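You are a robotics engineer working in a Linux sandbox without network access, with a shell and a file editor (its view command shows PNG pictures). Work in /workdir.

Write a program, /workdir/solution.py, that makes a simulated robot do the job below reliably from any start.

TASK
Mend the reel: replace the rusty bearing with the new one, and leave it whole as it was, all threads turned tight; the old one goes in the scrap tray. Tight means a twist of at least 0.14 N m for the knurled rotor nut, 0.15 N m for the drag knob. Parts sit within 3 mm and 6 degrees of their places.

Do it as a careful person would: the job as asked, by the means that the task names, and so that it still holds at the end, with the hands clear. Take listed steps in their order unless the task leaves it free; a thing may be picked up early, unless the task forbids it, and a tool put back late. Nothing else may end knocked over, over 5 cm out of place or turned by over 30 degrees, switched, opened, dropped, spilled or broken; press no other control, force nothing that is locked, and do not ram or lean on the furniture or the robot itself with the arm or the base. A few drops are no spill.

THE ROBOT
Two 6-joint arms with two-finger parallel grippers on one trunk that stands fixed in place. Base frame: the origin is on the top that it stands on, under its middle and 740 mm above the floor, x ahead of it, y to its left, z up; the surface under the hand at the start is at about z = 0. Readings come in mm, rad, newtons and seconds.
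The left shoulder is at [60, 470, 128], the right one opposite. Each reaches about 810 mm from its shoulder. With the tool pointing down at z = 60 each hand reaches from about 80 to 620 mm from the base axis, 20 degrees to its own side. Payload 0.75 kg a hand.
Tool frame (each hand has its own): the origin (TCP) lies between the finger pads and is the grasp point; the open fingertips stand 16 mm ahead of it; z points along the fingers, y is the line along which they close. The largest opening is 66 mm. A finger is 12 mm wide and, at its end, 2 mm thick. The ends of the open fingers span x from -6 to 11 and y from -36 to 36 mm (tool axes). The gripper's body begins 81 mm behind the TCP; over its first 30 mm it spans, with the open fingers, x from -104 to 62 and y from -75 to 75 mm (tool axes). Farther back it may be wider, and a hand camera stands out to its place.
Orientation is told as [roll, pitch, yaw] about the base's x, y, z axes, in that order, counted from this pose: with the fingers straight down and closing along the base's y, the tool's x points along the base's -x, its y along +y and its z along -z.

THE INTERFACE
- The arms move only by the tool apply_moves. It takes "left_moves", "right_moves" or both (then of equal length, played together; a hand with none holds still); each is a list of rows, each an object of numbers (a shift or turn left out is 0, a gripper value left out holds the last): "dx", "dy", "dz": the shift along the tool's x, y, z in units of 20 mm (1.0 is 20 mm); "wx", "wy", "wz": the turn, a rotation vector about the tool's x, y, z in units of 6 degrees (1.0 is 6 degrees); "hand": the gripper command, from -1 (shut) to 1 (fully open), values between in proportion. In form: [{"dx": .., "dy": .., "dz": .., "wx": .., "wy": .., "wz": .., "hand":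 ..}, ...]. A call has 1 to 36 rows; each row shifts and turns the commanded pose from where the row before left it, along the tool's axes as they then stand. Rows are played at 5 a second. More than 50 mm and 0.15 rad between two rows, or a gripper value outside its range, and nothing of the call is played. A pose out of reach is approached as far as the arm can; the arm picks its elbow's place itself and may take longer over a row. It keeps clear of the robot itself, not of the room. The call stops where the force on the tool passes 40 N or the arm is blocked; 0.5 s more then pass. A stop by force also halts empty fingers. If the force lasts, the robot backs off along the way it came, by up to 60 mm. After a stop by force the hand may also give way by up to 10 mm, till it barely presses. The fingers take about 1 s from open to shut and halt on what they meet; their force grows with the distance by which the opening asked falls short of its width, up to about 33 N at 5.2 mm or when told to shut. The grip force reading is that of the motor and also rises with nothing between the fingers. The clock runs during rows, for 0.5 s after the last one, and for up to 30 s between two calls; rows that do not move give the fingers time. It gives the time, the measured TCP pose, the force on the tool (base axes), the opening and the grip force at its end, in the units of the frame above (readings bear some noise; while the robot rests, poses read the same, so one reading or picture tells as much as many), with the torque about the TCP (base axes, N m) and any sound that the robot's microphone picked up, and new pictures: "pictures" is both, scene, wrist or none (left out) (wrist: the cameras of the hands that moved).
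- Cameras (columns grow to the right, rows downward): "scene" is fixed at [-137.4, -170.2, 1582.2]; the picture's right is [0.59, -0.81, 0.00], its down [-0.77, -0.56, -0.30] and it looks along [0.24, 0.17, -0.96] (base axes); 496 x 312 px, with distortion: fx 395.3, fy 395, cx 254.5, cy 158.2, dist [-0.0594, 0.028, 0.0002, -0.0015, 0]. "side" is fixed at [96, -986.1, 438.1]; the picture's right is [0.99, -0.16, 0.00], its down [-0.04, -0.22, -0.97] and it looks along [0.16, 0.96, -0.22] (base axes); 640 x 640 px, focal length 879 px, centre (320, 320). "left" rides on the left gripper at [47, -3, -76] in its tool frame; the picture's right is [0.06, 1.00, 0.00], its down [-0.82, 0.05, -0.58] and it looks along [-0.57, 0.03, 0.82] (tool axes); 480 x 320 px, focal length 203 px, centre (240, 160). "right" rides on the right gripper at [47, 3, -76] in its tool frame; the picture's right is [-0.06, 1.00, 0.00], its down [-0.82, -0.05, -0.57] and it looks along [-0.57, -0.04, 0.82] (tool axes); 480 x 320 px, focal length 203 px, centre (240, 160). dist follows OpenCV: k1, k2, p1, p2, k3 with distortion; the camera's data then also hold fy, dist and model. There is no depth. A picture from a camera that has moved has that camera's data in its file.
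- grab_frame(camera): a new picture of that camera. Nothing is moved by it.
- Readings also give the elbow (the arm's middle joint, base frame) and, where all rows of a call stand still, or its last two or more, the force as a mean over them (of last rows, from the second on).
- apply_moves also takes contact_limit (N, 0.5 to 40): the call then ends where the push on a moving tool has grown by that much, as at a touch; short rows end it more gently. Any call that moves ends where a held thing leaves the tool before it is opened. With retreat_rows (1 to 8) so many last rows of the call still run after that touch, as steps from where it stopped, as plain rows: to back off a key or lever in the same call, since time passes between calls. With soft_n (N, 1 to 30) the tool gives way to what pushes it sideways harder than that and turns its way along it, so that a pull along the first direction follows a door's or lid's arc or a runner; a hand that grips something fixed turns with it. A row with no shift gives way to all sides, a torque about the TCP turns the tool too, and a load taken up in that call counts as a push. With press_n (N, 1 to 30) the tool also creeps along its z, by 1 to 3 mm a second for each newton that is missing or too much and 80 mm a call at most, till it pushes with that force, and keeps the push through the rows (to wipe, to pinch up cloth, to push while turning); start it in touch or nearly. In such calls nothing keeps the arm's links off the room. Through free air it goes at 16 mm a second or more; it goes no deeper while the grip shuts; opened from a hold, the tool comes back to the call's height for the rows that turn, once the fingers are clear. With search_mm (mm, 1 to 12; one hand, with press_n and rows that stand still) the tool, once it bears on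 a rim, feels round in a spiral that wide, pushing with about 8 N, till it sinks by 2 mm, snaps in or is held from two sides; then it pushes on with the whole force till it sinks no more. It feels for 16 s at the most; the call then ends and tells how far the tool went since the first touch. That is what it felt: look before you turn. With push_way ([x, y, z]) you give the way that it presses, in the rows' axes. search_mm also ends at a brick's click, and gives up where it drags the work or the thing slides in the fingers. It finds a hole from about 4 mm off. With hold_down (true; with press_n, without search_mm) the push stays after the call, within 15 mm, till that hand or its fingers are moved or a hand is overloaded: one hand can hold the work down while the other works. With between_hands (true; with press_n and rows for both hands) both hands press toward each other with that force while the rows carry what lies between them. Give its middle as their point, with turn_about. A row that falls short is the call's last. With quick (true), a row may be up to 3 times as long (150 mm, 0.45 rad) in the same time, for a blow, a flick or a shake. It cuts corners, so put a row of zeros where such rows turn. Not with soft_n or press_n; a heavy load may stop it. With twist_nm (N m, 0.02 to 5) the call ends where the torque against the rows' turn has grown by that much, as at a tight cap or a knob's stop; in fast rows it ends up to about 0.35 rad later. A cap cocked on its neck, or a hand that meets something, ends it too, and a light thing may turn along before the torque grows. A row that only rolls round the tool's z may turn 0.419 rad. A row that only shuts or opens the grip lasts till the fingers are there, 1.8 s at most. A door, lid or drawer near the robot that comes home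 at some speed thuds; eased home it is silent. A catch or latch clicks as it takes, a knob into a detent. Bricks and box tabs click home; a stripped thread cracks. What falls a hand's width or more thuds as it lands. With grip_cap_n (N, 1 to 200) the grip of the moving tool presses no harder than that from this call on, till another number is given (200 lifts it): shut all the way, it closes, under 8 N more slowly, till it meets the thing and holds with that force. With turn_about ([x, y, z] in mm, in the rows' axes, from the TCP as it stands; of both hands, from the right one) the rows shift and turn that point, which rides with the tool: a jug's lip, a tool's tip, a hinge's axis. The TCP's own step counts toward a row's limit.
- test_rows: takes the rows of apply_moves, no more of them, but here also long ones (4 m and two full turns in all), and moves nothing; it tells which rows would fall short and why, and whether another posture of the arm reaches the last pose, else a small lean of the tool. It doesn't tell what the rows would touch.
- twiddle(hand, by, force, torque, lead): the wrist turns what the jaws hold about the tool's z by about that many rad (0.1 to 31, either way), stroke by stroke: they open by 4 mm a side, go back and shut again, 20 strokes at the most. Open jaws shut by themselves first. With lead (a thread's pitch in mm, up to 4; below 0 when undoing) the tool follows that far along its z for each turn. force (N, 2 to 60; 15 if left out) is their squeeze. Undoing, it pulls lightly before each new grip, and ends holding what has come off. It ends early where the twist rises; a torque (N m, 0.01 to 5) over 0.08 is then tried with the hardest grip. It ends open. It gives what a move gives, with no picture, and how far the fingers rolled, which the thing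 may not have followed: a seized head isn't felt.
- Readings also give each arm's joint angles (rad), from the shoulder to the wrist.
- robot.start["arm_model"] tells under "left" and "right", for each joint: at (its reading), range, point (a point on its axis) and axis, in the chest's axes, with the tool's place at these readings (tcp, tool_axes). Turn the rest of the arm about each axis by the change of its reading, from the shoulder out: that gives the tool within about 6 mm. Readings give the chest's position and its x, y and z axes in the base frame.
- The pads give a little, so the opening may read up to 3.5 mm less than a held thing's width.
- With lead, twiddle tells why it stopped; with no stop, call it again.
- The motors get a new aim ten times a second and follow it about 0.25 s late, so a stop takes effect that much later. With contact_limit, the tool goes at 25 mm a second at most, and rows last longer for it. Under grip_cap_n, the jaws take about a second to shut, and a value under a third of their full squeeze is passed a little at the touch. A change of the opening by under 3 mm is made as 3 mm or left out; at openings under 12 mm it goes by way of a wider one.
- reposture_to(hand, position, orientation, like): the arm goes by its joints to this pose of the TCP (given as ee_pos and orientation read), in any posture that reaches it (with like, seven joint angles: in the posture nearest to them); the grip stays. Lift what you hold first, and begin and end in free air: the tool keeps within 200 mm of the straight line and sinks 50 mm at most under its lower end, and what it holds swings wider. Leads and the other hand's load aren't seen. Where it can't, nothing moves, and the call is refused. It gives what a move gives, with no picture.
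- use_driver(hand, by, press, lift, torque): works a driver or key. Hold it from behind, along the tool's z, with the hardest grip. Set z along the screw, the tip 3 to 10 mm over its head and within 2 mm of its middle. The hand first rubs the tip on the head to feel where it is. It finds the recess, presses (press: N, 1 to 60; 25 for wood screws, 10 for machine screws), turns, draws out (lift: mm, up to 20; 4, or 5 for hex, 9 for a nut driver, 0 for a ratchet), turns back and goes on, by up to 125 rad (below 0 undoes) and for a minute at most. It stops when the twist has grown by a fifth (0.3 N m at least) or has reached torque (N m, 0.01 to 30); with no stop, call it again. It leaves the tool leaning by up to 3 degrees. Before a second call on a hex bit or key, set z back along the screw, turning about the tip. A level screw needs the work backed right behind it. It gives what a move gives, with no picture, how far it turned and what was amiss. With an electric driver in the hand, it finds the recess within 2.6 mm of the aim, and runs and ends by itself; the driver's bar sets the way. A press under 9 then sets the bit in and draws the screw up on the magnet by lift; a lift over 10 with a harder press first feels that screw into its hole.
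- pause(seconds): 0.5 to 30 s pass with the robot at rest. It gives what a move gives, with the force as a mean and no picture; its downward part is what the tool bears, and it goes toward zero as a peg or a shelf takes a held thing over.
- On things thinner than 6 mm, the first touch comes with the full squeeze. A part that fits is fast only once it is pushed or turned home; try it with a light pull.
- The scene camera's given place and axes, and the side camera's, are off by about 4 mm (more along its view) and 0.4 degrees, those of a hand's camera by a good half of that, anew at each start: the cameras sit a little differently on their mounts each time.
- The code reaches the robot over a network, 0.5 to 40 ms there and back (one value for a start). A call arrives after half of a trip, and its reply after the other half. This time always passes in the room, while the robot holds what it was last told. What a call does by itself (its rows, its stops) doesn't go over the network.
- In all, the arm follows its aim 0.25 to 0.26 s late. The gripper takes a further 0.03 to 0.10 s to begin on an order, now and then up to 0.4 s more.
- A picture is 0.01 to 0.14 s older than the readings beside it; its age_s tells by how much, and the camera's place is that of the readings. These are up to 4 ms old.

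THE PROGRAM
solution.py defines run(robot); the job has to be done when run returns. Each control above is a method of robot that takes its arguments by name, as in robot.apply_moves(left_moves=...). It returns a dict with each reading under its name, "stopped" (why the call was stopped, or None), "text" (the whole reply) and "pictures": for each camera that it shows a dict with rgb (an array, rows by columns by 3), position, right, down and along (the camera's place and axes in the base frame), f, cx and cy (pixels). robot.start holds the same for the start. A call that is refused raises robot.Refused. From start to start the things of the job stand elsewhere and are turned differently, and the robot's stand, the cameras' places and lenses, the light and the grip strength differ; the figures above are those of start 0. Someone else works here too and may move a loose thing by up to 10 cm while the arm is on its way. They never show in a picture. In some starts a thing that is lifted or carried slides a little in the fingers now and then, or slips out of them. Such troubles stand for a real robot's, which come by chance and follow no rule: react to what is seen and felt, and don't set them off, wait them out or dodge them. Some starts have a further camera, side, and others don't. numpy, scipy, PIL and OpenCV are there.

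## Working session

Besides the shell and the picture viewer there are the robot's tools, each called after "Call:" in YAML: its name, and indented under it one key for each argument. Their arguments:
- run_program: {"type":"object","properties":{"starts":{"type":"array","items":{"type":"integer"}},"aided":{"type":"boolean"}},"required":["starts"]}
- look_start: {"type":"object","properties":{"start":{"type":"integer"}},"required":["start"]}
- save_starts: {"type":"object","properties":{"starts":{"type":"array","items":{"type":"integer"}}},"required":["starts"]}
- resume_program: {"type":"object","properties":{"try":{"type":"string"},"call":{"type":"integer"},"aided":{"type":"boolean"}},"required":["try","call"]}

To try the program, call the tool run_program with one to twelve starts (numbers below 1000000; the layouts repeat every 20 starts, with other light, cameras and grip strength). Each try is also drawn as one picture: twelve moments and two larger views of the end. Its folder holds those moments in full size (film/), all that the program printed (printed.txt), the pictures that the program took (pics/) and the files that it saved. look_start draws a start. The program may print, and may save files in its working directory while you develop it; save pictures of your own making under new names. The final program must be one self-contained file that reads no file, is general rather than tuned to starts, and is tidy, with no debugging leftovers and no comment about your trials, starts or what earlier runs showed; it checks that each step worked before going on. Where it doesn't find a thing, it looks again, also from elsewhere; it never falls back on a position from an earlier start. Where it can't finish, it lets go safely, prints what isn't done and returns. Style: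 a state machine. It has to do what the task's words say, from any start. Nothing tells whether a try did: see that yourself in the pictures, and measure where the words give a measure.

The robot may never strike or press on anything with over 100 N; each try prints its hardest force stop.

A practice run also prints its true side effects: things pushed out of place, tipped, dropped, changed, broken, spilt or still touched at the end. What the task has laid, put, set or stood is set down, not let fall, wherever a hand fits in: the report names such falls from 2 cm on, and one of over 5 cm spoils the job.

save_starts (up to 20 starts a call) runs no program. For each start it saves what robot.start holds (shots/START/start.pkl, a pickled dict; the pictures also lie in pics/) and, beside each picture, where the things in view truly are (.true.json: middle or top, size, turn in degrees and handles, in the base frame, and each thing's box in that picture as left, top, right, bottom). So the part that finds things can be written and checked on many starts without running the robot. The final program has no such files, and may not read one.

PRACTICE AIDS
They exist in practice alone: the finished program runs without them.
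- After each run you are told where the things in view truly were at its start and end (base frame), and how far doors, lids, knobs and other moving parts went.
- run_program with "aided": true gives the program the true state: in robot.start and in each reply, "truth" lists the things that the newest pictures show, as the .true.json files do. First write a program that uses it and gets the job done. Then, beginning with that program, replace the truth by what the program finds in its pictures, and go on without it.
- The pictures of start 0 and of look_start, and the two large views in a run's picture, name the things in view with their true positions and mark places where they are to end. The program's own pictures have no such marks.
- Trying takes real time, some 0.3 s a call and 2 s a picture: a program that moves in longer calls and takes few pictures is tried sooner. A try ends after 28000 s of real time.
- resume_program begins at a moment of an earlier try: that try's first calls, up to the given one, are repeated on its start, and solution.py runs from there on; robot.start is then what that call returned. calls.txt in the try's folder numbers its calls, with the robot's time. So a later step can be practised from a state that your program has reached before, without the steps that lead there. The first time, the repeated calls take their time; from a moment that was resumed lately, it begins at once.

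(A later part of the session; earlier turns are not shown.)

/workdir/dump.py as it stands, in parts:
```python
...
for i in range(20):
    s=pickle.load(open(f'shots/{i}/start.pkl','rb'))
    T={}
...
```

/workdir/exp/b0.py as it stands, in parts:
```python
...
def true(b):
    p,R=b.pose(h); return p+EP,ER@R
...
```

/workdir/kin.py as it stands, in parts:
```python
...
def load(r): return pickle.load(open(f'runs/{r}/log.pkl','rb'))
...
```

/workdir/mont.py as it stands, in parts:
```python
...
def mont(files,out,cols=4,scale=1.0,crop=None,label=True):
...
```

View /workdir/v/a.jpg

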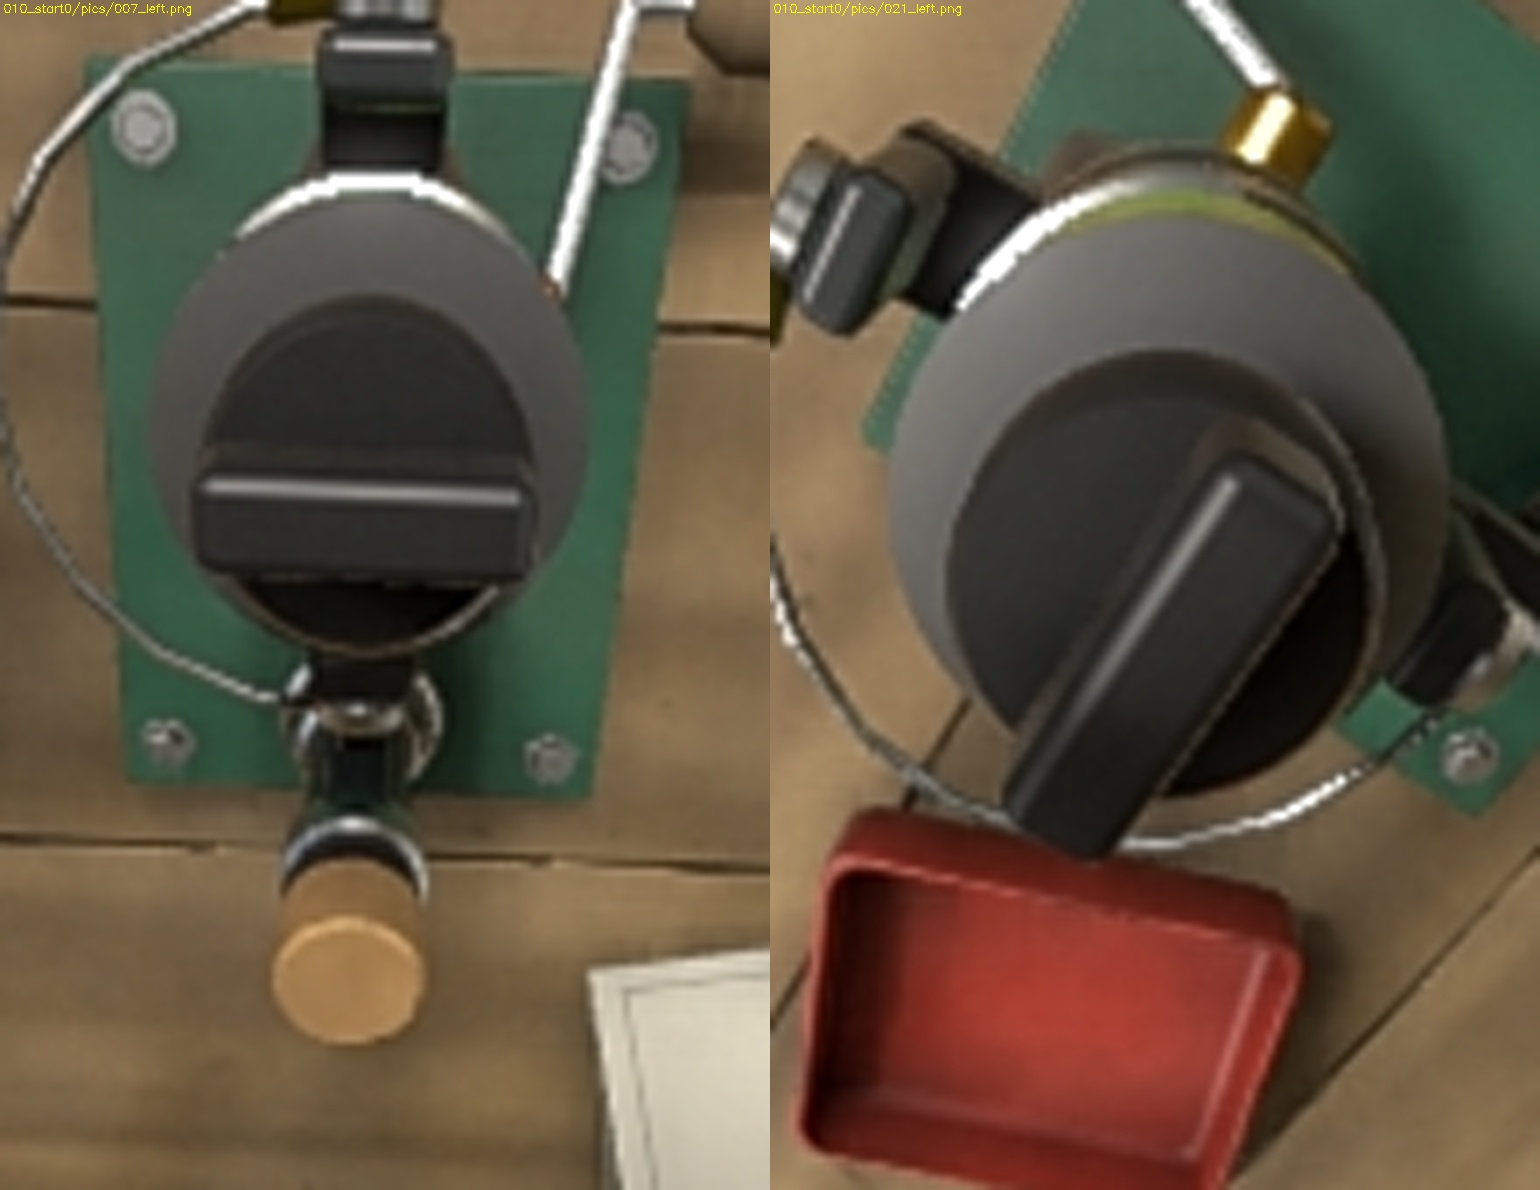

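View /workdir/v/b.jpg

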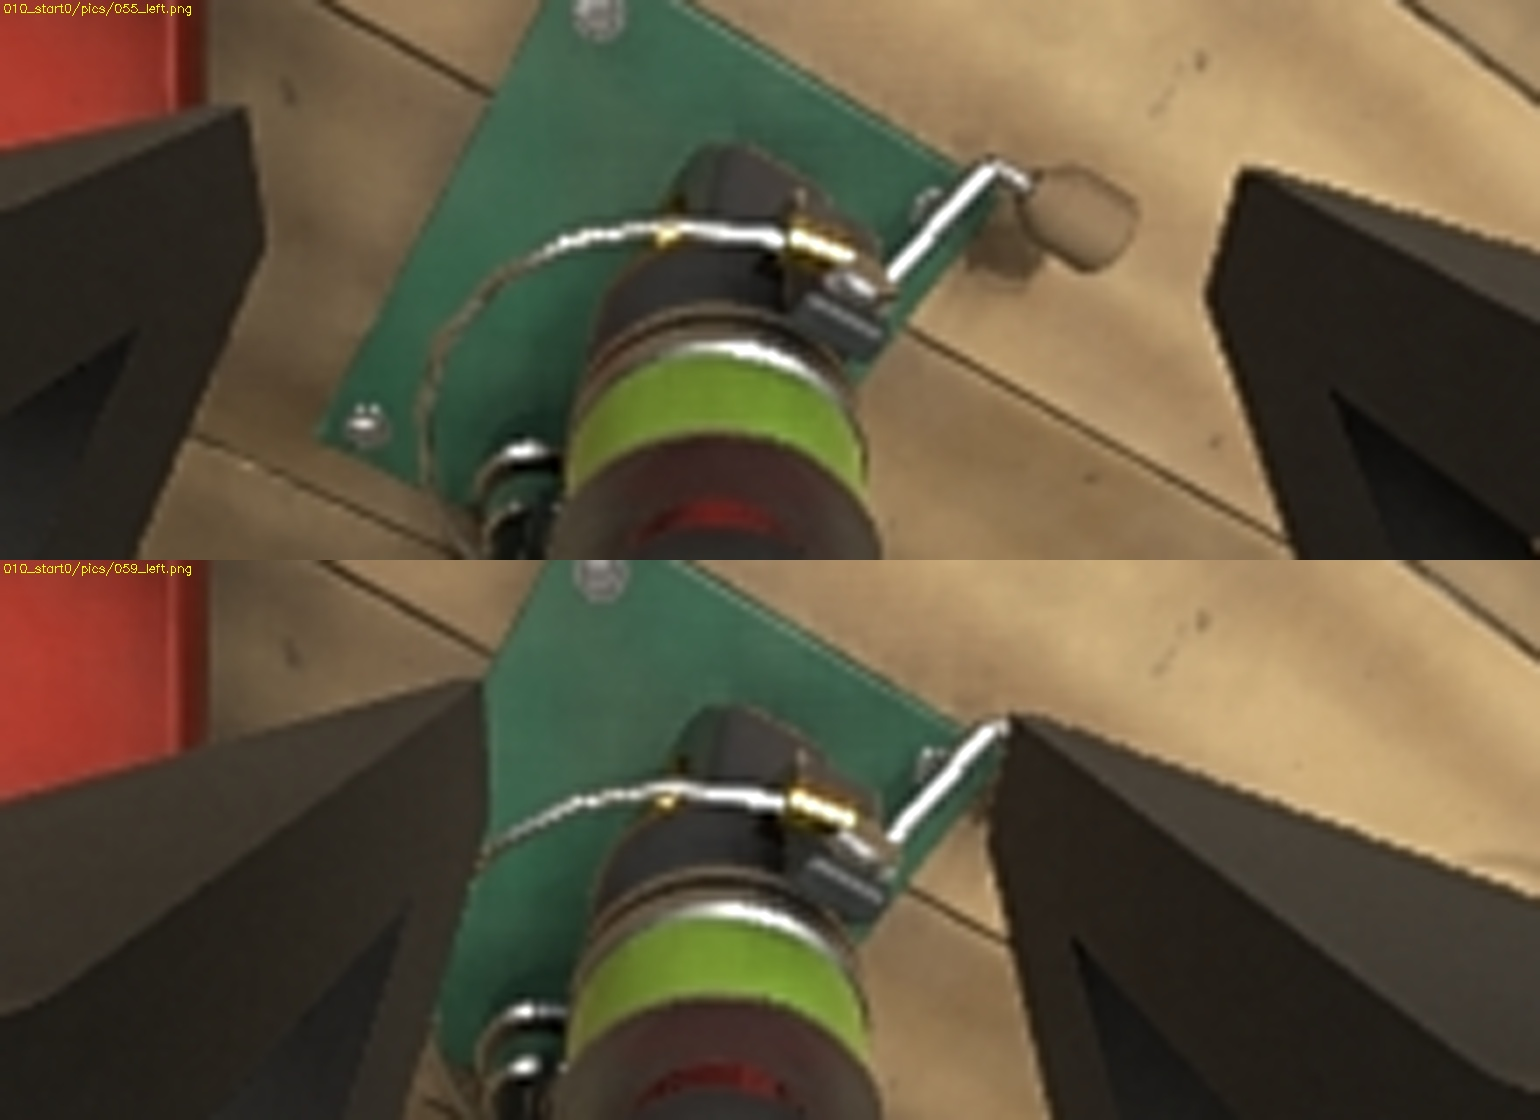

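```bash
cd /workdir; ls; ls runs
```

```text
a1.py
a2.py
a3.py
a4.py
a5.py
a6.py
dump.py
exp
kin.py
lg.py
mont.py
pics
runs
shots
solution.py
start0
v
vis.py
exp/b1.py: class A joint-space controller works (0.6mm). knob pitch 1mm, >4 turns; grip cap 15 -> 13N, slips at ~17N pull; Fz reading +-4.5 friction, pull shows -12..-20. roll friction lag ~13mrad
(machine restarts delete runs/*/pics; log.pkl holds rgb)
run 007_start0 (exp/e6.py): knob,pack,spool off and parked ok (knob free after ~6 turns, 8 strokes of 300deg). nut z119-155 d28
run 008_start0 (resume, exp/e7.py): nut (pitch 1, 7 turns), rotor off (grip cup yaw 0, TCP z 117). rusty bearing z95-111. parking 122mm from axis -> body hit rotor. 
shaft: brass sleeve d~11.5 to z~158, steel d~5 to z~194; palm seems to touch shaft tip at TCP z~117
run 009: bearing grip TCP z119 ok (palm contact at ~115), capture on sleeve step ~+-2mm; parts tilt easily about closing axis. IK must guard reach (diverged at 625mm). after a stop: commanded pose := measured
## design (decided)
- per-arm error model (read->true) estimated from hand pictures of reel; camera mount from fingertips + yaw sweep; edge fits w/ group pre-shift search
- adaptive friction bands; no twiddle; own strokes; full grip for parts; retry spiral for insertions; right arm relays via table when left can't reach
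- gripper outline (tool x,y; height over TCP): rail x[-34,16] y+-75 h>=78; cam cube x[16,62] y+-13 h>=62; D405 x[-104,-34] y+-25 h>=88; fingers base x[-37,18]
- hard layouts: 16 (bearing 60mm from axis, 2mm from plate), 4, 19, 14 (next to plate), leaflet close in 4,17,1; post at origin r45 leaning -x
002_start0
003_start0
003_start11
003_start9
004_start0
005_start0
006_start0
007_start0
008_start0
009_start0
010_start0
010_start11
010_start12
010_start13
010_start19
010_start36
```

```bash
cd /workdir; cat kin.py vis.py exp/base.py exp/b1.py exp/b2.py
```

```text
import numpy as np, pickle, cv2
from scipy.spatial.transform import Rotation as Rot
np.set_printoptions(precision=2,suppress=True,linewidth=200)
R0=np.diag([-1.,1,-1])
def rpy2R(o): return Rot.from_euler('xyz',o).as_matrix()@R0
def rot(v): return cv2.Rodrigues(np.asarray(v,float))[0]
def rv(R): return Rot.from_matrix(R).as_rotvec()
J=[0,1,3,4,5,6]
class Chain:
    def __init__(s,start,h):
        m=start['arm_model'][h]; c=np.array([0,0,128.])
        s.at=np.array(m['at'])[J]; s.pt=np.array(m['point'])[J]+c; s.ax=np.array(m['axis'])[J]
        s.ax/=np.linalg.norm(s.ax,axis=1)[:,None]
        s.tcp=np.array(m['tcp'])+c; s.R=Rot.from_matrix(np.array(m['tool_axes']).T).as_matrix()
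    def fk(s,q,jac=False):
        R=np.eye(3);t=np.zeros(3);A=[];P=[]
        for a,p,d in zip(s.ax,s.pt,q-s.at):
            A.append(R@a);P.append(R@p+t)
            r=rot(a*d); t=t+R@(p-r@p); R=R@r
        p=R@s.tcp+t
        if jac:
            A=np.array(A);P=np.array(P)
            return p,R@s.R,np.vstack([np.cross(A,p-P).T,A.T])
        return p,R@s.R
    def ik(s,p,R,q):
        q=np.array(q,float)
        for i in range(20):
            a,B,Jm=s.fk(q,True); e=np.r_[p-a,rv(R@B.T)]
            d=np.linalg.solve(Jm,e); q+=d*min(1,0.3/max(abs(d).max(),1e-9))
            if abs(d).max()<1e-7: break
        return q
def load(r): return pickle.load(open(f'runs/{r}/log.pkl','rb'))
def back(pic,uv,z):
    d=pic['along']+pic['right']*(uv[0]-pic['cx'])/pic['f']+pic['down']*(uv[1]-pic['cy'])/pic['f']
    return pic['position']+d*(z-pic['position'][2])/d[2]
from kin import *
from scipy.optimize import least_squares
class Cam:
    def __init__(s,pic):
        s.p=np.array(pic['position'],float); s.R=Rot.from_matrix(np.array([pic['right'],pic['down'],pic['along']]).T).as_matrix()
        s.f=pic['f']; s.c=np.array([pic['cx'],pic['cy']])-0.5; s.rgb=pic['rgb']; s.im=pic['rgb'].astype(np.float32)
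    def moved(s,x,about=None):
        import copy; c=copy.copy(s); r=rot(x[3:6]); a=s.p if about is None else about
        c.p=a+r@(s.p-a)+x[:3]; c.R=r@s.R; return c
    def proj(s,P):
        q=(np.asarray(P,float)-s.p)@s.R; return q[...,:2]/np.maximum(q[...,2:],1e-3)*s.f+s.c
    def ray(s,uv):
        uv=(np.asarray(uv,float)-s.c)/s.f
        return np.concatenate([uv,np.ones(uv.shape[:-1]+(1,))],-1)@s.R.T
    def back(s,uv,z):
        d=s.ray(uv); return s.p+d*(z-s.p[2])/d[...,2:]
def circle(c,r,n=60):
    a=np.arange(n)*2*np.pi/n; u=np.stack([np.cos(a),np.sin(a),0*a],1)
    return np.array(c)+r*u,np.stack([-np.sin(a),np.cos(a),0*a],1)
def seg(a,b,n):
    a=np.array(a,float);b=np.array(b,float);t=(np.arange(n)+.5)[:,None]/n
    return a+(b-a)*t,np.tile((b-a)/np.linalg.norm(b-a),(n,1))
def hidden(cp,P,cyls):
    d=cp-P; out=np.zeros(len(P),bool)
    for x,y,r,z0,z1 in cyls:
        o=P[:,:2]-[x,y]; a=(d[:,:2]**2).sum(1)+1e-9; b=(o*d[:,:2]).sum(1); c=(o**2).sum(1)-r*r
        D=b*b-a*c; q=np.sqrt(np.maximum(D,0)); ta=(z0-P[:,2])/d[:,2]; tb=(z1-P[:,2])/d[:,2]
        lo=np.maximum.reduce([(-b-q)/a,np.minimum(ta,tb),0*a]); hi=np.minimum((-b+q)/a,np.maximum(ta,tb))
        out|=(D>0)&((hi-lo)*np.linalg.norm(d,axis=1)>2.5)
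    return out
def sample(im,uv):
    return cv2.remap(im,uv[...,0].astype(np.float32),uv[...,1].astype(np.float32),cv2.INTER_CUBIC,borderMode=cv2.BORDER_REPLICATE)
def normals(cam,P,T):
    u=cam.proj(P); t=cam.proj(P+0.1*T)-u; t/=np.linalg.norm(t,axis=1)[:,None]+1e-12
    return u,np.stack([-t[:,1],t[:,0]],1)
def search(im,u,n,w,sign=0,thr=4):
    s=np.arange(-w-1,w+1.01,0.5); t=n[:,::-1]*[1,-1]
    pr=sum(sample(im,u[:,None]+n[:,None]*s[None,:,None]+k*t[:,None]) for k in(-1,0,1))/3
    g=pr[:,2:]-pr[:,:-2]; s=s[1:-1]
    g=np.linalg.norm(g,axis=2) if g.ndim==3 else (g*sign if sign else abs(g))
    pk=(g[:,1:-1]>=g[:,2:])&(g[:,1:-1]>=g[:,:-2])
    sc=np.where(pk&(g[:,1:-1]>thr),np.sqrt(np.maximum(g[:,1:-1],0))*np.exp(-.5*(s[1:-1]/(0.7*w))**2),0)
    k=sc.argmax(1)+1; i=np.arange(len(u)); a,b,c=g[i,k-1],g[i,k],g[i,k+1]
    d=s[k]+0.25*(a-c)/np.minimum(a-2*b+c,-1e-6)
    ok=(sc.max(1)>0)&(u[:,0]>3)&(u[:,0]<im.shape[1]-4)&(u[:,1]>3)&(u[:,1]<im.shape[0]-4)
    return u+n*d[:,None],ok
def draw(cam,pts,scale=3,pts2=None):
    im=cv2.resize(cam.rgb[...,::-1],None,fx=scale,fy=scale,interpolation=cv2.INTER_CUBIC)
    for P,col in((pts,(0,255,255)),(pts2,(255,0,255))):
        if P is None: continue
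        for u in P:
            if abs(u).max()<2000: cv2.circle(im,tuple(int(v) for v in np.round(((u+.5)*scale-.5)*16)),16,col,-1,cv2.LINE_AA,4)
    return im
import numpy as np, pickle, cv2, os, sys, time
from scipy.spatial.transform import Rotation as Rot
np.set_printoptions(precision=2,suppress=True,linewidth=200)
R0=np.diag([-1.,1,-1])
def rpy2R(o): return Rot.from_euler('xyz',o).as_matrix()@R0
def down(yaw,pitch=0,roll=0): return rpy2R(np.radians([roll,pitch,yaw]))
LOG=[]
class Bot:
    def __init__(s,robot):
        s.r=robot; s.last=robot.start; LOG.append(('start',{},robot.start,None))
        s.cmd={h:s.pose(h) for h in('left','right')}
    def pose(s,h): return np.array(s.last[h+'_ee_pos'],float),rpy2R(s.last[h+'_orientation'])
    def call(s,name,tag='',**k):
        r=getattr(s.r,name)(**k)
        if 'left_ee_pos' in r: s.last=r
        LOG.append((name+':'+tag,k,r,{h:(p.copy(),R.copy()) for h,(p,R) in s.cmd.items()}))
        return r
    def rows(s,h,p,R,step=25,rstep=0.12):
        p0,Ra=s.cmd[h]; rv=Rot.from_matrix(Ra.T@R).as_rotvec()
        n=max(1,int(np.ceil(max(np.linalg.norm(p-p0)/step,np.linalg.norm(rv)/rstep))))
        out=[]
        for i in range(n):
            Ri=Ra@Rot.from_rotvec(rv*i/n).as_matrix()
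            d=Ri.T@(p-p0)/n/20; w=np.degrees(rv/n)/6
            out.append(dict(dx=float(d[0]),dy=float(d[1]),dz=float(d[2]),wx=float(w[0]),wy=float(w[1]),wz=float(w[2])))
        return out
    def go(s,h,p,R=None,step=25,rstep=0.12,tag='',wait=0,**k):
        p=np.array(p,float)
        if R is None: R=s.cmd[h][1]
        rows=s.rows(h,p,R,step,rstep)+[{'dx':0.}]*wait; s.cmd[h]=(p,R)
        while len(rows)>36:
            s.call('apply_moves',**{h+'_moves':rows[:36]}); rows=rows[36:]
        r=s.call('apply_moves',tag,**{h+'_moves':rows},**k)
        return r
    def show(s,h,tag=''):
        r=s.last; p,R=s.cmd[h]; q,Q=s.pose(h)
        print(len(LOG)-1,tag,'t',r['t'],'pos',q,'err',q-p,'rerr',np.degrees(Rot.from_matrix(Q@R.T).as_rotvec()),'F',r[h+'_ft_force'],'T',r[h+'_ft_torque'],'w',r[h+'_width'],r[h+'_finger_force'],r['stopped'])
    def grip(s,h,w,n=1,**k):
        r=s.call('apply_moves','grip',**{h+'_moves':[{'hand':max(-1,min(1,w/33-1))}]*n},**k); s.show(h,'grip'); return r
    def settle(s,h,p,R,n=2,**k):
        p=np.array(p,float)
        for i in range(n):
            q,Q=s.pose(h); cp,cR=s.cmd[h]
            r=s.go(h,cp+p-q,R@Q.T@cR,tag='settle',**(k if i==n-1 else {}))
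        return r
    def pic(s,c,tag=''): return s.call('grab_frame',tag,camera=c)
def run(robot):
    try: main(Bot(robot))
    finally: pickle.dump(LOG,open('log.pkl','wb'))
h='left'; C=np.array([300,100,0.])
ER=rot(np.radians([-1.4,0.8,-1.7])); EP=np.array([-2.3,1.2,-1.0])
class A:
    def __init__(s,b):
        s.b=b; s.ch=Chain(pickle.load(open('/workdir/shots/0/start.pkl','rb')),h)
        s.lo=np.array([-2,-25,-10,-2,-6,-4])*1e-3; s.hi=np.array([2,7,8,2,4,3])*1e-3
    def q(s): return s.ch.ik(*s.b.pose(h),np.array(s.b.last['left_joint angles'])[J])
    def true(s):
        p,R=s.b.pose(h); return p+EP,ER@R
    def yaw(s):
        R=s.true()[1]; return np.degrees(np.arctan2(-R[0,1],R[1,1]))
    def send(s,Q,tag='',**k):
        b=s.b; rows=[]
        for q in Q:
            p,R=s.ch.fk(q); rows+=b.rows(h,p,R,45,0.145); b.cmd[h]=(p,R)
        while len(rows)>36:
            b.call('apply_moves',left_moves=rows[:36]); rows=rows[36:]
        r=b.call('apply_moves',tag,left_moves=rows,**k)
        if r['stopped']: print('STOP',r['stopped'])
        return r
    def line(s,p,yaw,step=25,**k):
        q=s.q(); p0,Ra=s.b.pose(h); p=np.array(p,float)-EP; R=ER.T@down(yaw)
        y0=np.degrees(q[5]-q[0]); w=np.radians(yaw-y0); rest=rv(R@(rot([0,0,w])@Ra).T)
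        n=int(max(np.linalg.norm(p-p0)/step,abs(w)/.12))+1
        qc=s.ch.ik(*s.b.cmd[h],q); Q=[]; qd=q.copy(); qp=q.copy(); way=np.zeros(6)
        for i in range(1,n+1):
            t=i/n; qd=s.ch.ik(p0+(p-p0)*t,rot(rest*t)@rot([0,0,w*t])@Ra,qd)
            d=qd-qp; mv=abs(d)>np.array([.7,2,2,2,2,4])*1e-3
            way=np.where(mv,np.sign(d),way); qp=np.where(mv,qd,qp)
            qc=np.where(way>0,qd+s.hi,np.where(way<0,qd+s.lo,qc)); Q.append(qc)
        return s.send(Q,'line',**k)
    def to(s,p,yaw,step=25,n=3,tol=0.7):
        p=np.array(p,float); E=[]
        for i in range(n):
            s.line(p,yaw,step); e=s.true()[0]-p; E.append(e)
            if np.linalg.norm(e[:2])<tol and abs(e[2])<1.5: break
        print(len(LOG)-1,'to',p,yaw,*E,'F',s.b.last['left_ft_force'],'w',s.b.last['left_width'])
    def roll(s,a,step=0.4,**k):
        b=s.b; n=int(abs(a)/step)+1
        r=b.call('apply_moves','roll',left_moves=[{'wz':float(np.degrees(-a/n)/6)}]*n,**k)
        b.cmd[h]=(b.cmd[h][0],b.cmd[h][1]@rot([0,0,-a])); return r
    def st(s,t=''):
        r=s.b.last; q=s.q()
        print(len(LOG)-1,t,s.true()[0],'yaw %.1f'%s.yaw(),np.int32((s.ch.ik(*s.b.cmd[h],q)-q)*1e3),'F',r['left_ft_force'],'Tz',r['left_ft_torque'][2],'w',r['left_width'],r['left_finger_force'],r['stopped'] or '',txt(r) or '')
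    def grip(s,w,show=True,**k):
        s.b.call('apply_moves','grip',left_moves=[{'hand':max(-1,min(1,w/33-1))}],**k); show and s.st('grip')
def tr(b,names='',cams=('left',)):
    for c in cams: b.pic(c)
    for t in LOG[-1][2].get('truth',[]):
        if any(n in t['name'] for n in names.split()): print('   T',t['name'],t.get('centre'),t['size'],t['yaw'],t.get('tilt'))
def txt(r): return [l for l in r['text'].split('\n') if not l.startswith(('left_','right_','chest','t:','left joints'))]
np.set_printoptions(precision=1)
def unscrew(a,z,w,name):
    b=a.b
    for i in range(16):
        a.to(C+[0,0,z+i*.85],-200,step=10)
        a.grip(0,False,grip_cap_n=20)
        a.roll(np.radians(300))
        z0=a.true()[0][2]
        a.line(a.true()[0]+[0,0,5],100); a.st('pull'); tr(b,name,())
        if a.true()[0][2]>z0+3 and b.last['left_ft_force'][2]>-8: break
        a.line(a.true()[0]+[0,0,-1],100)
        a.grip(w,False); a.roll(np.radians(-300))
def park(a,xy,z,yaw,w,name,top=265):
    b=a.b
    a.to(C+[0,0,top],a.yaw(),step=5); tr(b,name,('left','side'))
    a.to(C+[0,0,top],yaw); tr(b,name)
    a.to([*xy,top],yaw,n=1); a.to([*xy,z+15],yaw); tr(b,name)
    a.to([*xy,z-1],yaw,step=4,n=1); a.st('down'); tr(b,name,())
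    a.grip(w); tr(b,name); a.to([*xy,z+50],yaw,n=1); tr(b,name); a.to([*xy,top],yaw,n=1)
def look(a,z,name):
    for y in (0,-90,-180):
        a.to(C+[0,0,z],y,n=1); tr(a.b,name if y==0 else '')
    a.b.pic('side')
```

```bash
cd /workdir; cat mont.py; cat a6.py; cat exp/e9.py; ls v | head -80; ls shots/0 shots/0/*
```

```text
import sys,cv2,numpy as np
def mont(files,out,cols=4,scale=1.0,crop=None,label=True):
    ims=[]
    for f in files:
        im=cv2.imread(f) if isinstance(f,str) else f
        if crop: im=im[crop[1]:crop[3],crop[0]:crop[2]]
        im=cv2.resize(im,None,fx=scale,fy=scale,interpolation=cv2.INTER_CUBIC if scale>1 else cv2.INTER_AREA)
        if label and isinstance(f,str): cv2.putText(im,f[-28:],(3,12),0,0.4,(0,255,255),1)
        ims.append(im)
    h=max(i.shape[0] for i in ims);w=max(i.shape[1] for i in ims)
    rows=(len(ims)+cols-1)//cols
    M=np.zeros((rows*h,cols*w,3),np.uint8)
    for k,i in enumerate(ims): M[k//cols*h:k//cols*h+i.shape[0],k%cols*w:k%cols*w+i.shape[1]]=i
    cv2.imwrite(out,M)
if __name__=='__main__':
    a=sys.argv
    crop=None
    if a[4].count(',')==3: crop=[int(x) for x in a[4].split(',')]; del a[4]
    mont(a[4:],a[1],int(a[2]),float(a[3]),crop)
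from vis import *
from mont import mont
import sys;L=load(sys.argv[1])
cams=[(Cam(r['pictures']['left']),r) for n,k,r,c in L if 'left' in r['pictures']]
G=dict(x0=-38,x1=132,y0=-65,y1=65,ckx=100,ckz=150,ckr=14,sr=29,kr=20)
names=list(G); C=np.array([300,100,0.])
def model(g,cp):
    cp=cp-C
    cs=[(g['x0'],g['y0']),(g['x1'],g['y0']),(g['x1'],g['y1']),(g['x0'],g['y1'])]
    vis=[cp[1]<-65,cp[0]>135,cp[1]>65,cp[0]<-35]; out=[]
    for i in range(4):
        z=0 if vis[i] else 6
        out.append(('g',*seg(cs[i]+(z,),cs[(i+1)%4]+(z,),40)))
    out.append(('c',*circle([0,0,172],g['sr'])))
    out.append(('c',*circle([g['ckx'],0,g['ckz']],g['ckr'],40)))
    return np.concatenate([[k]*len(P) for k,P,T in out]),np.vstack([o[1] for o in out])+C,np.vstack([o[2] for o in out])
occ=[(300,100,29,90,172),(300,100,20,184,212),(400,100,14,0,153)]
X=np.zeros((len(cams),6))
def meas(i,w):
    c=cams[i][0].moved(X[i],C+[0,0,172]); K,P,T=model(G,cams[i][0].p); u,n=normals(c,P,T)
    m,ok=search(c.im,u,n,w)
    gi=np.clip((c.im[...,1]-c.im[...,0])/(c.im.sum(2)+20)*500,-40,40)
    if w<3: gi=c.im[...,1]-c.im[...,0]
    m2,ok2=search(gi,u,n,w,-1,10)
    m[K=='g']=m2[K=='g'];ok[K=='g']=ok2[K=='g']
    return m,n,ok&~hidden(c.p,P,occ)
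def res(i,x,g,M):
    c=cams[i][0].moved(x,C+[0,0,172]);K,P,T=model(g,cams[i][0].p);m,n,ok=M
    return ((c.proj(P)-m)*n).sum(1)[ok]
for w in (12,8,6,4,3,2,2):
    M=[meas(i,w) for i in range(len(cams))]
    def f(v):
        g=dict(zip(names,v[:len(names)])); x=v[len(names):].reshape(-1,6)
        return np.concatenate([res(i,x[i],g,M[i]) for i in range(len(cams))]+[(v[:len(names)]-[G[k] for k in names])*(3 if w>6 else .05),[(g['sr']-29)*100,(g['y0']+g['y1'])*100],(x*[.05,.05,.05,10,10,10]).ravel()])
    r=least_squares(f,np.r_[[G[k] for k in names],X.ravel()],loss='soft_l1',f_scale=w/8,x_scale='jac',max_nfev=6)
    G=dict(zip(names,r.x));X=r.x[len(names):].reshape(-1,6)

ims=[]
for i,(c,r) in enumerate(cams):
    a=C+[0,0,172];p=np.array(r['left_ee_pos'])

    c2=c.moved(X[i],a);K,P,T=model(G,c.p);ims.append(draw(c2,c2.proj(P),3,M[i][0][M[i][2]])[:600,450:1200])
mont(ims[1:5],'v/a.jpg',2)
ch=Chain(L[0][2],'left');O=[]
c0,r0=cams[0];Rt=rpy2R(r0['left_orientation']);Rc=Rt.T@c0.R;pc=np.array([46.6,-2.7,-75.6])
print({k:round(float(v),2) for k,v in G.items()})
for i,(c,r) in enumerate(cams):
    a=C+[0,0,172];c2=c.moved(X[i],a);s=(a-c2.p)@c2.R
    p1,R1=ch.fk(np.array(r['left_joint angles'])[J]);p2,R2=np.array(r['left_ee_pos']),rpy2R(r['left_orientation'])
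    O.append(np.r_[p1+R1@(pc+Rc@s)-a,p2+R2@(pc+Rc@s)-a,c.p+c.R@s-a,p2-p1,np.degrees(X[i,3:])])
O=np.array(O);print(O[[1,2,3,4,6,8,14,16,18,20,25,27,29,31,33]]);print('sd',O[1:25].std(0), (O[1:25,:3]+O[1:25,3:6]).std(0)/2)
def main(b):
    global C,ER,EP
    ER=np.eye(3);EP=np.zeros(3)
    t=[t for t in b.last['truth'] if t['name']=='drag knob'][0]; C=np.array(t['centre'])*[1,1,0]; print(C)
    a=A(b); a.ch=Chain(b.r.start,h); S=np.array([60,470,0.])
    def go(p,yaw,pic=True):
        assert np.hypot(np.linalg.norm((p-S)[:2]),p[2]+72)<585,p
        a.line(p,yaw); pic and b.pic('left')
    go(C+[0,0,300],0)
    for y in (60,0,-60,-120,-180): go(C+[0,0,290],y)
    for y in (-180,-120,-60,0,60): go(C+[0,0,245],y)
    for ang,r,z in [(0,80,320),(0,80,250),(-45,150,300),(-45,190,200),(-45,190,120),(-80,150,300),(-80,190,120),(-80,190,60),(-120,120,300),(-170,110,260),(90,60,260),(60,110,260),(30,110,290),(0,0,340)]:
        p=C+[-r*np.cos(np.radians(ang)),-r*np.sin(np.radians(ang)),z]
        if np.hypot(np.linalg.norm((p-S)[:2]),p[2]+72)>580 or np.linalg.norm((p-S)[:2])<170 or np.linalg.norm(p[:2])<150: continue
        q=a.true()[0]
        if abs(p-q)[:2].max()>70 and q[2]<250: go(np.r_[q[:2],260],a.yaw() if a.yaw()<100 else a.yaw()-360,False)
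        if abs(p-q)[:2].max()>70 and z<250: go(np.r_[p[:2],260],ang,False)
        go(p,ang)
    for w in (66,50,35,20,5):
        a.grip(w,False); b.pic('left')
a.jpg
a.png
b.jpg
shots/0/start.pkl

shots/0:
pics
start.pkl

shots/0/pics:
000_left.json
000_left.png
000_left.true.json
000_right.json
000_right.png
000_right.true.json
000_scene.json
000_scene.png
000_scene.true.json
000_side.json
000_side.png
000_side.true.json
```

View /workdir/start0/pics/000_side.png

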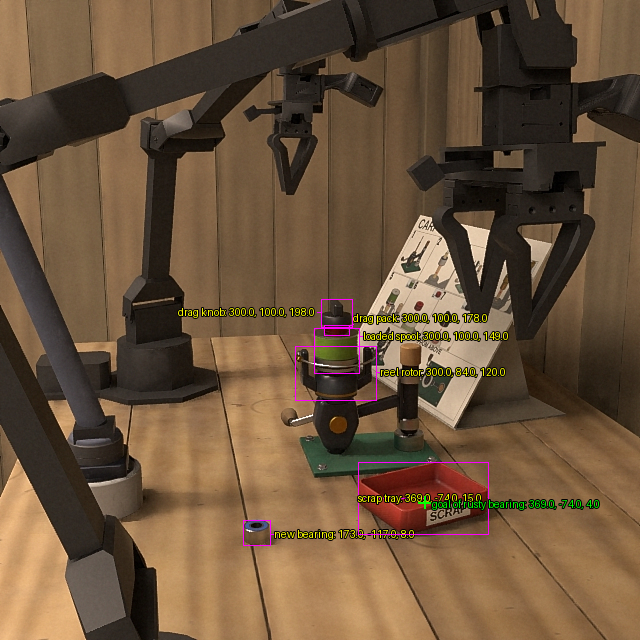

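```bash
cd /workdir; cat > t0.py <<'E'
from kin import *
from mont import mont
import json
ims=[]
for i in range(20):
    s=pickle.load(open(f'shots/{i}/start.pkl','rb'))
    im=s['pictures']['scene']['rgb'][...,::-1].copy(); cv2.putText(im,str(i),(5,20),0,.7,(0,255,255),2); ims.append(im)
    T={}
    for c in s['pictures']:
        for t in json.load(open(f'shots/{i}/pics/000_{c}.true.json'))['things'] if isinstance(json.load(open(f'shots/{i}/pics/000_{c}.true.json')),dict) else json.load(open(f'shots/{i}/pics/000_{c}.true.json')): T[t['name']]=t
    print(i,list(s['pictures']),im.shape,round(s['pictures']['scene']['f']),[(n[:10],[round(v) for v in t['centre'][:2]],round(t['yaw'])) for n,t in T.items() if n in('drag knob','scrap tray','new bearing') or 'leaf' in n])
mont(ims,'v/a.jpg',4)
print(s['pictures']['scene'].keys(), T)
E
python t0.py
```

```text
0 ['scene', 'right', 'left', 'side'] (312, 496, 3) 395 [('new bearin', [173, -117], -44), ('drag knob', [300, 100], -90), ('scrap tray', [369, -74], 19)]
1 ['scene', 'right', 'left', 'side'] (312, 496, 3) 395 [('new bearin', [157, -1], 50), ('drag knob', [200, 100], -90), ('leaflet', [369, 416], -74)]
2 ['scene', 'right', 'left', 'side'] (312, 496, 3) 387 [('new bearin', [269, -193], -108), ('drag knob', [250, 150], -90), ('leaflet', [468, 448], -77)]
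3 ['scene', 'right', 'left', 'side'] (312, 496, 3) 353 [('new bearin', [92, -132], -61), ('drag knob', [200, 100], -90), ('leaflet', [464, 304], -85), ('scrap tray', [222, -184], -90)]
4 ['scene', 'right', 'left', 'side'] (312, 496, 3) 395 [('new bearin', [193, 7], 31), ('drag knob', [150, 100], -90), ('leaflet', [313, 376], -93)]
5 ['scene', 'right', 'left', 'side'] (312, 496, 3) 395 [('new bearin', [123, -35], 79), ('drag knob', [250, 100], -90), ('scrap tray', [293, -236], 4), ('leaflet', [415, 388], -111)]
6 ['scene', 'right', 'left', 'side'] (312, 496, 3) 378 [('new bearin', [271, 23], -140), ('drag knob', [250, 150], -90), ('leaflet', [509, 440], -99)]
7 ['scene', 'right', 'left', 'side'] (312, 496, 3) 361 [('new bearin', [212, -61], 147), ('drag knob', [200, 50], -90), ('leaflet', [508, 264], -95)]
8 ['scene', 'right', 'left', 'side'] (312, 496, 3) 323 [('new bearin', [168, -3], 152), ('drag knob', [300, 100], -90)]
9 ['scene', 'right', 'left', 'side'] (312, 496, 3) 371 [('new bearin', [182, -80], -145), ('drag knob', [300, 100], -90)]
10 ['scene', 'right', 'left', 'side'] (312, 496, 3) 395 [('new bearin', [239, -15], 28), ('drag knob', [300, 100], -90), ('leaflet', [535, 411], -82)]
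11 ['scene', 'right', 'left', 'side'] (312, 496, 3) 366 [('new bearin', [276, 21], 148), ('drag knob', [300, 100], -90), ('scrap tray', [192, -187], -104)]
12 ['scene', 'right', 'left', 'side'] (312, 496, 3) 395 [('new bearin', [296, -81], -92), ('drag knob', [250, 150], -90), ('scrap tray', [215, -202], 48)]
13 ['scene', 'right', 'left', 'side'] (312, 496, 3) 395 [('new bearin', [290, -113], -60), ('drag knob', [300, 50], -90), ('scrap tray', [160, -13], 48)]
14 ['scene', 'right', 'left', 'side'] (312, 496, 3) 395 [('new bearin', [320, 48], 175), ('drag knob', [250, 150], -90), ('leaflet', [506, 398], -82)]
15 ['scene', 'right', 'left', 'side'] (312, 496, 3) 395 [('new bearin', [149, -161], 110), ('drag knob', [200, 50], -90), ('scrap tray', [262, -155], -106), ('leaflet', [461, 274], -98)]
16 ['scene', 'right', 'left', 'side'] (312, 496, 3) 395 [('new bearin', [196, 23], 100), ('drag knob', [250, 50], -90), ('leaflet', [508, 271], -73), ('scrap tray', [333, -106], 37)]
17 ['scene', 'right', 'left', 'side'] (312, 496, 3) 395 [('new bearin', [314, -1], -157), ('drag knob', [200, 100], -90), ('leaflet', [341, 388], -86)]
18 ['scene', 'right', 'left', 'side'] (312, 496, 3) 331 [('new bearin', [112, -101], 161), ('drag knob', [200, 150], -90), ('scrap tray', [289, -225], -81), ('leaflet', [367, 513], -94)]
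19 ['scene', 'right', 'left', 'side'] (312, 496, 3) 395 [('new bearin', [313, 233], -160), ('drag knob', [250, 150], -90), ('leaflet', [487, 546], -108)]
dict_keys(['position', 'right', 'down', 'along', 'f', 'cx', 'cy', 'fy', 'dist', 'model', 'age_s', 'rgb']) {'new bearing': {'name': 'new bearing', 'centre': [313.0, 233.0, 8.0], 'size': [28.0, 28.0, 16.0], 'yaw': -160.0, 'tilt': 0, 'foot_top_z': [0.0, 16.0], 'box': [355, 406, 371, 421]}, 'reel rotor': {'name': 'reel rotor', 'centre': [250.0, 134.0, 120.0], 'size': [88.0, 104.0, 60.0], 'yaw': -90.0, 'tilt': 0, 'foot_top_z': [90.0, 150.0], 'box': [391, 324, 452, 367]}, 'loaded spool': {'name': 'loaded spool', 'centre': [250.0, 150.0, 149.0], 'size': [58.0, 58.0, 46.0], 'yaw': -90.0, 'tilt': 0, 'foot_top_z': [126.0, 172.0], 'box': [402, 312, 437, 348]}, 'drag pack': {'name': 'drag pack', 'centre': [250.0, 150.0, 178.0], 'size': [32.0, 32.0, 12.0], 'yaw': -90.0, 'tilt': 0, 'foot_top_z': [172.0, 184.0], 'box': [411, 312, 430, 320]}, 'drag knob': {'name': 'drag knob', 'centre': [250.0, 150.0, 198.0], 'size': [40.0, 40.0, 28.0], 'yaw': -90.0, 'tilt': 0, 'foot_top_z': [184.0, 212.0], 'box': [409, 292, 433, 314]}, 'scrap tray inside': {'name': 'scrap tray inside', 'top': [289.0, -118.0, 4.0], 'size': [110.0, 90.0], 'yaw': -163.0}, 'leaflet': {'name': 'leaflet', 'centre': [487.0, 546.0, 133.0], 'size': [420.0, 193.0, 265.0], 'yaw': -108.0, 'tilt': 0, 'foot_top_z': [0.0, 265.0], 'box': [0, 270, 311, 572]}}
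```

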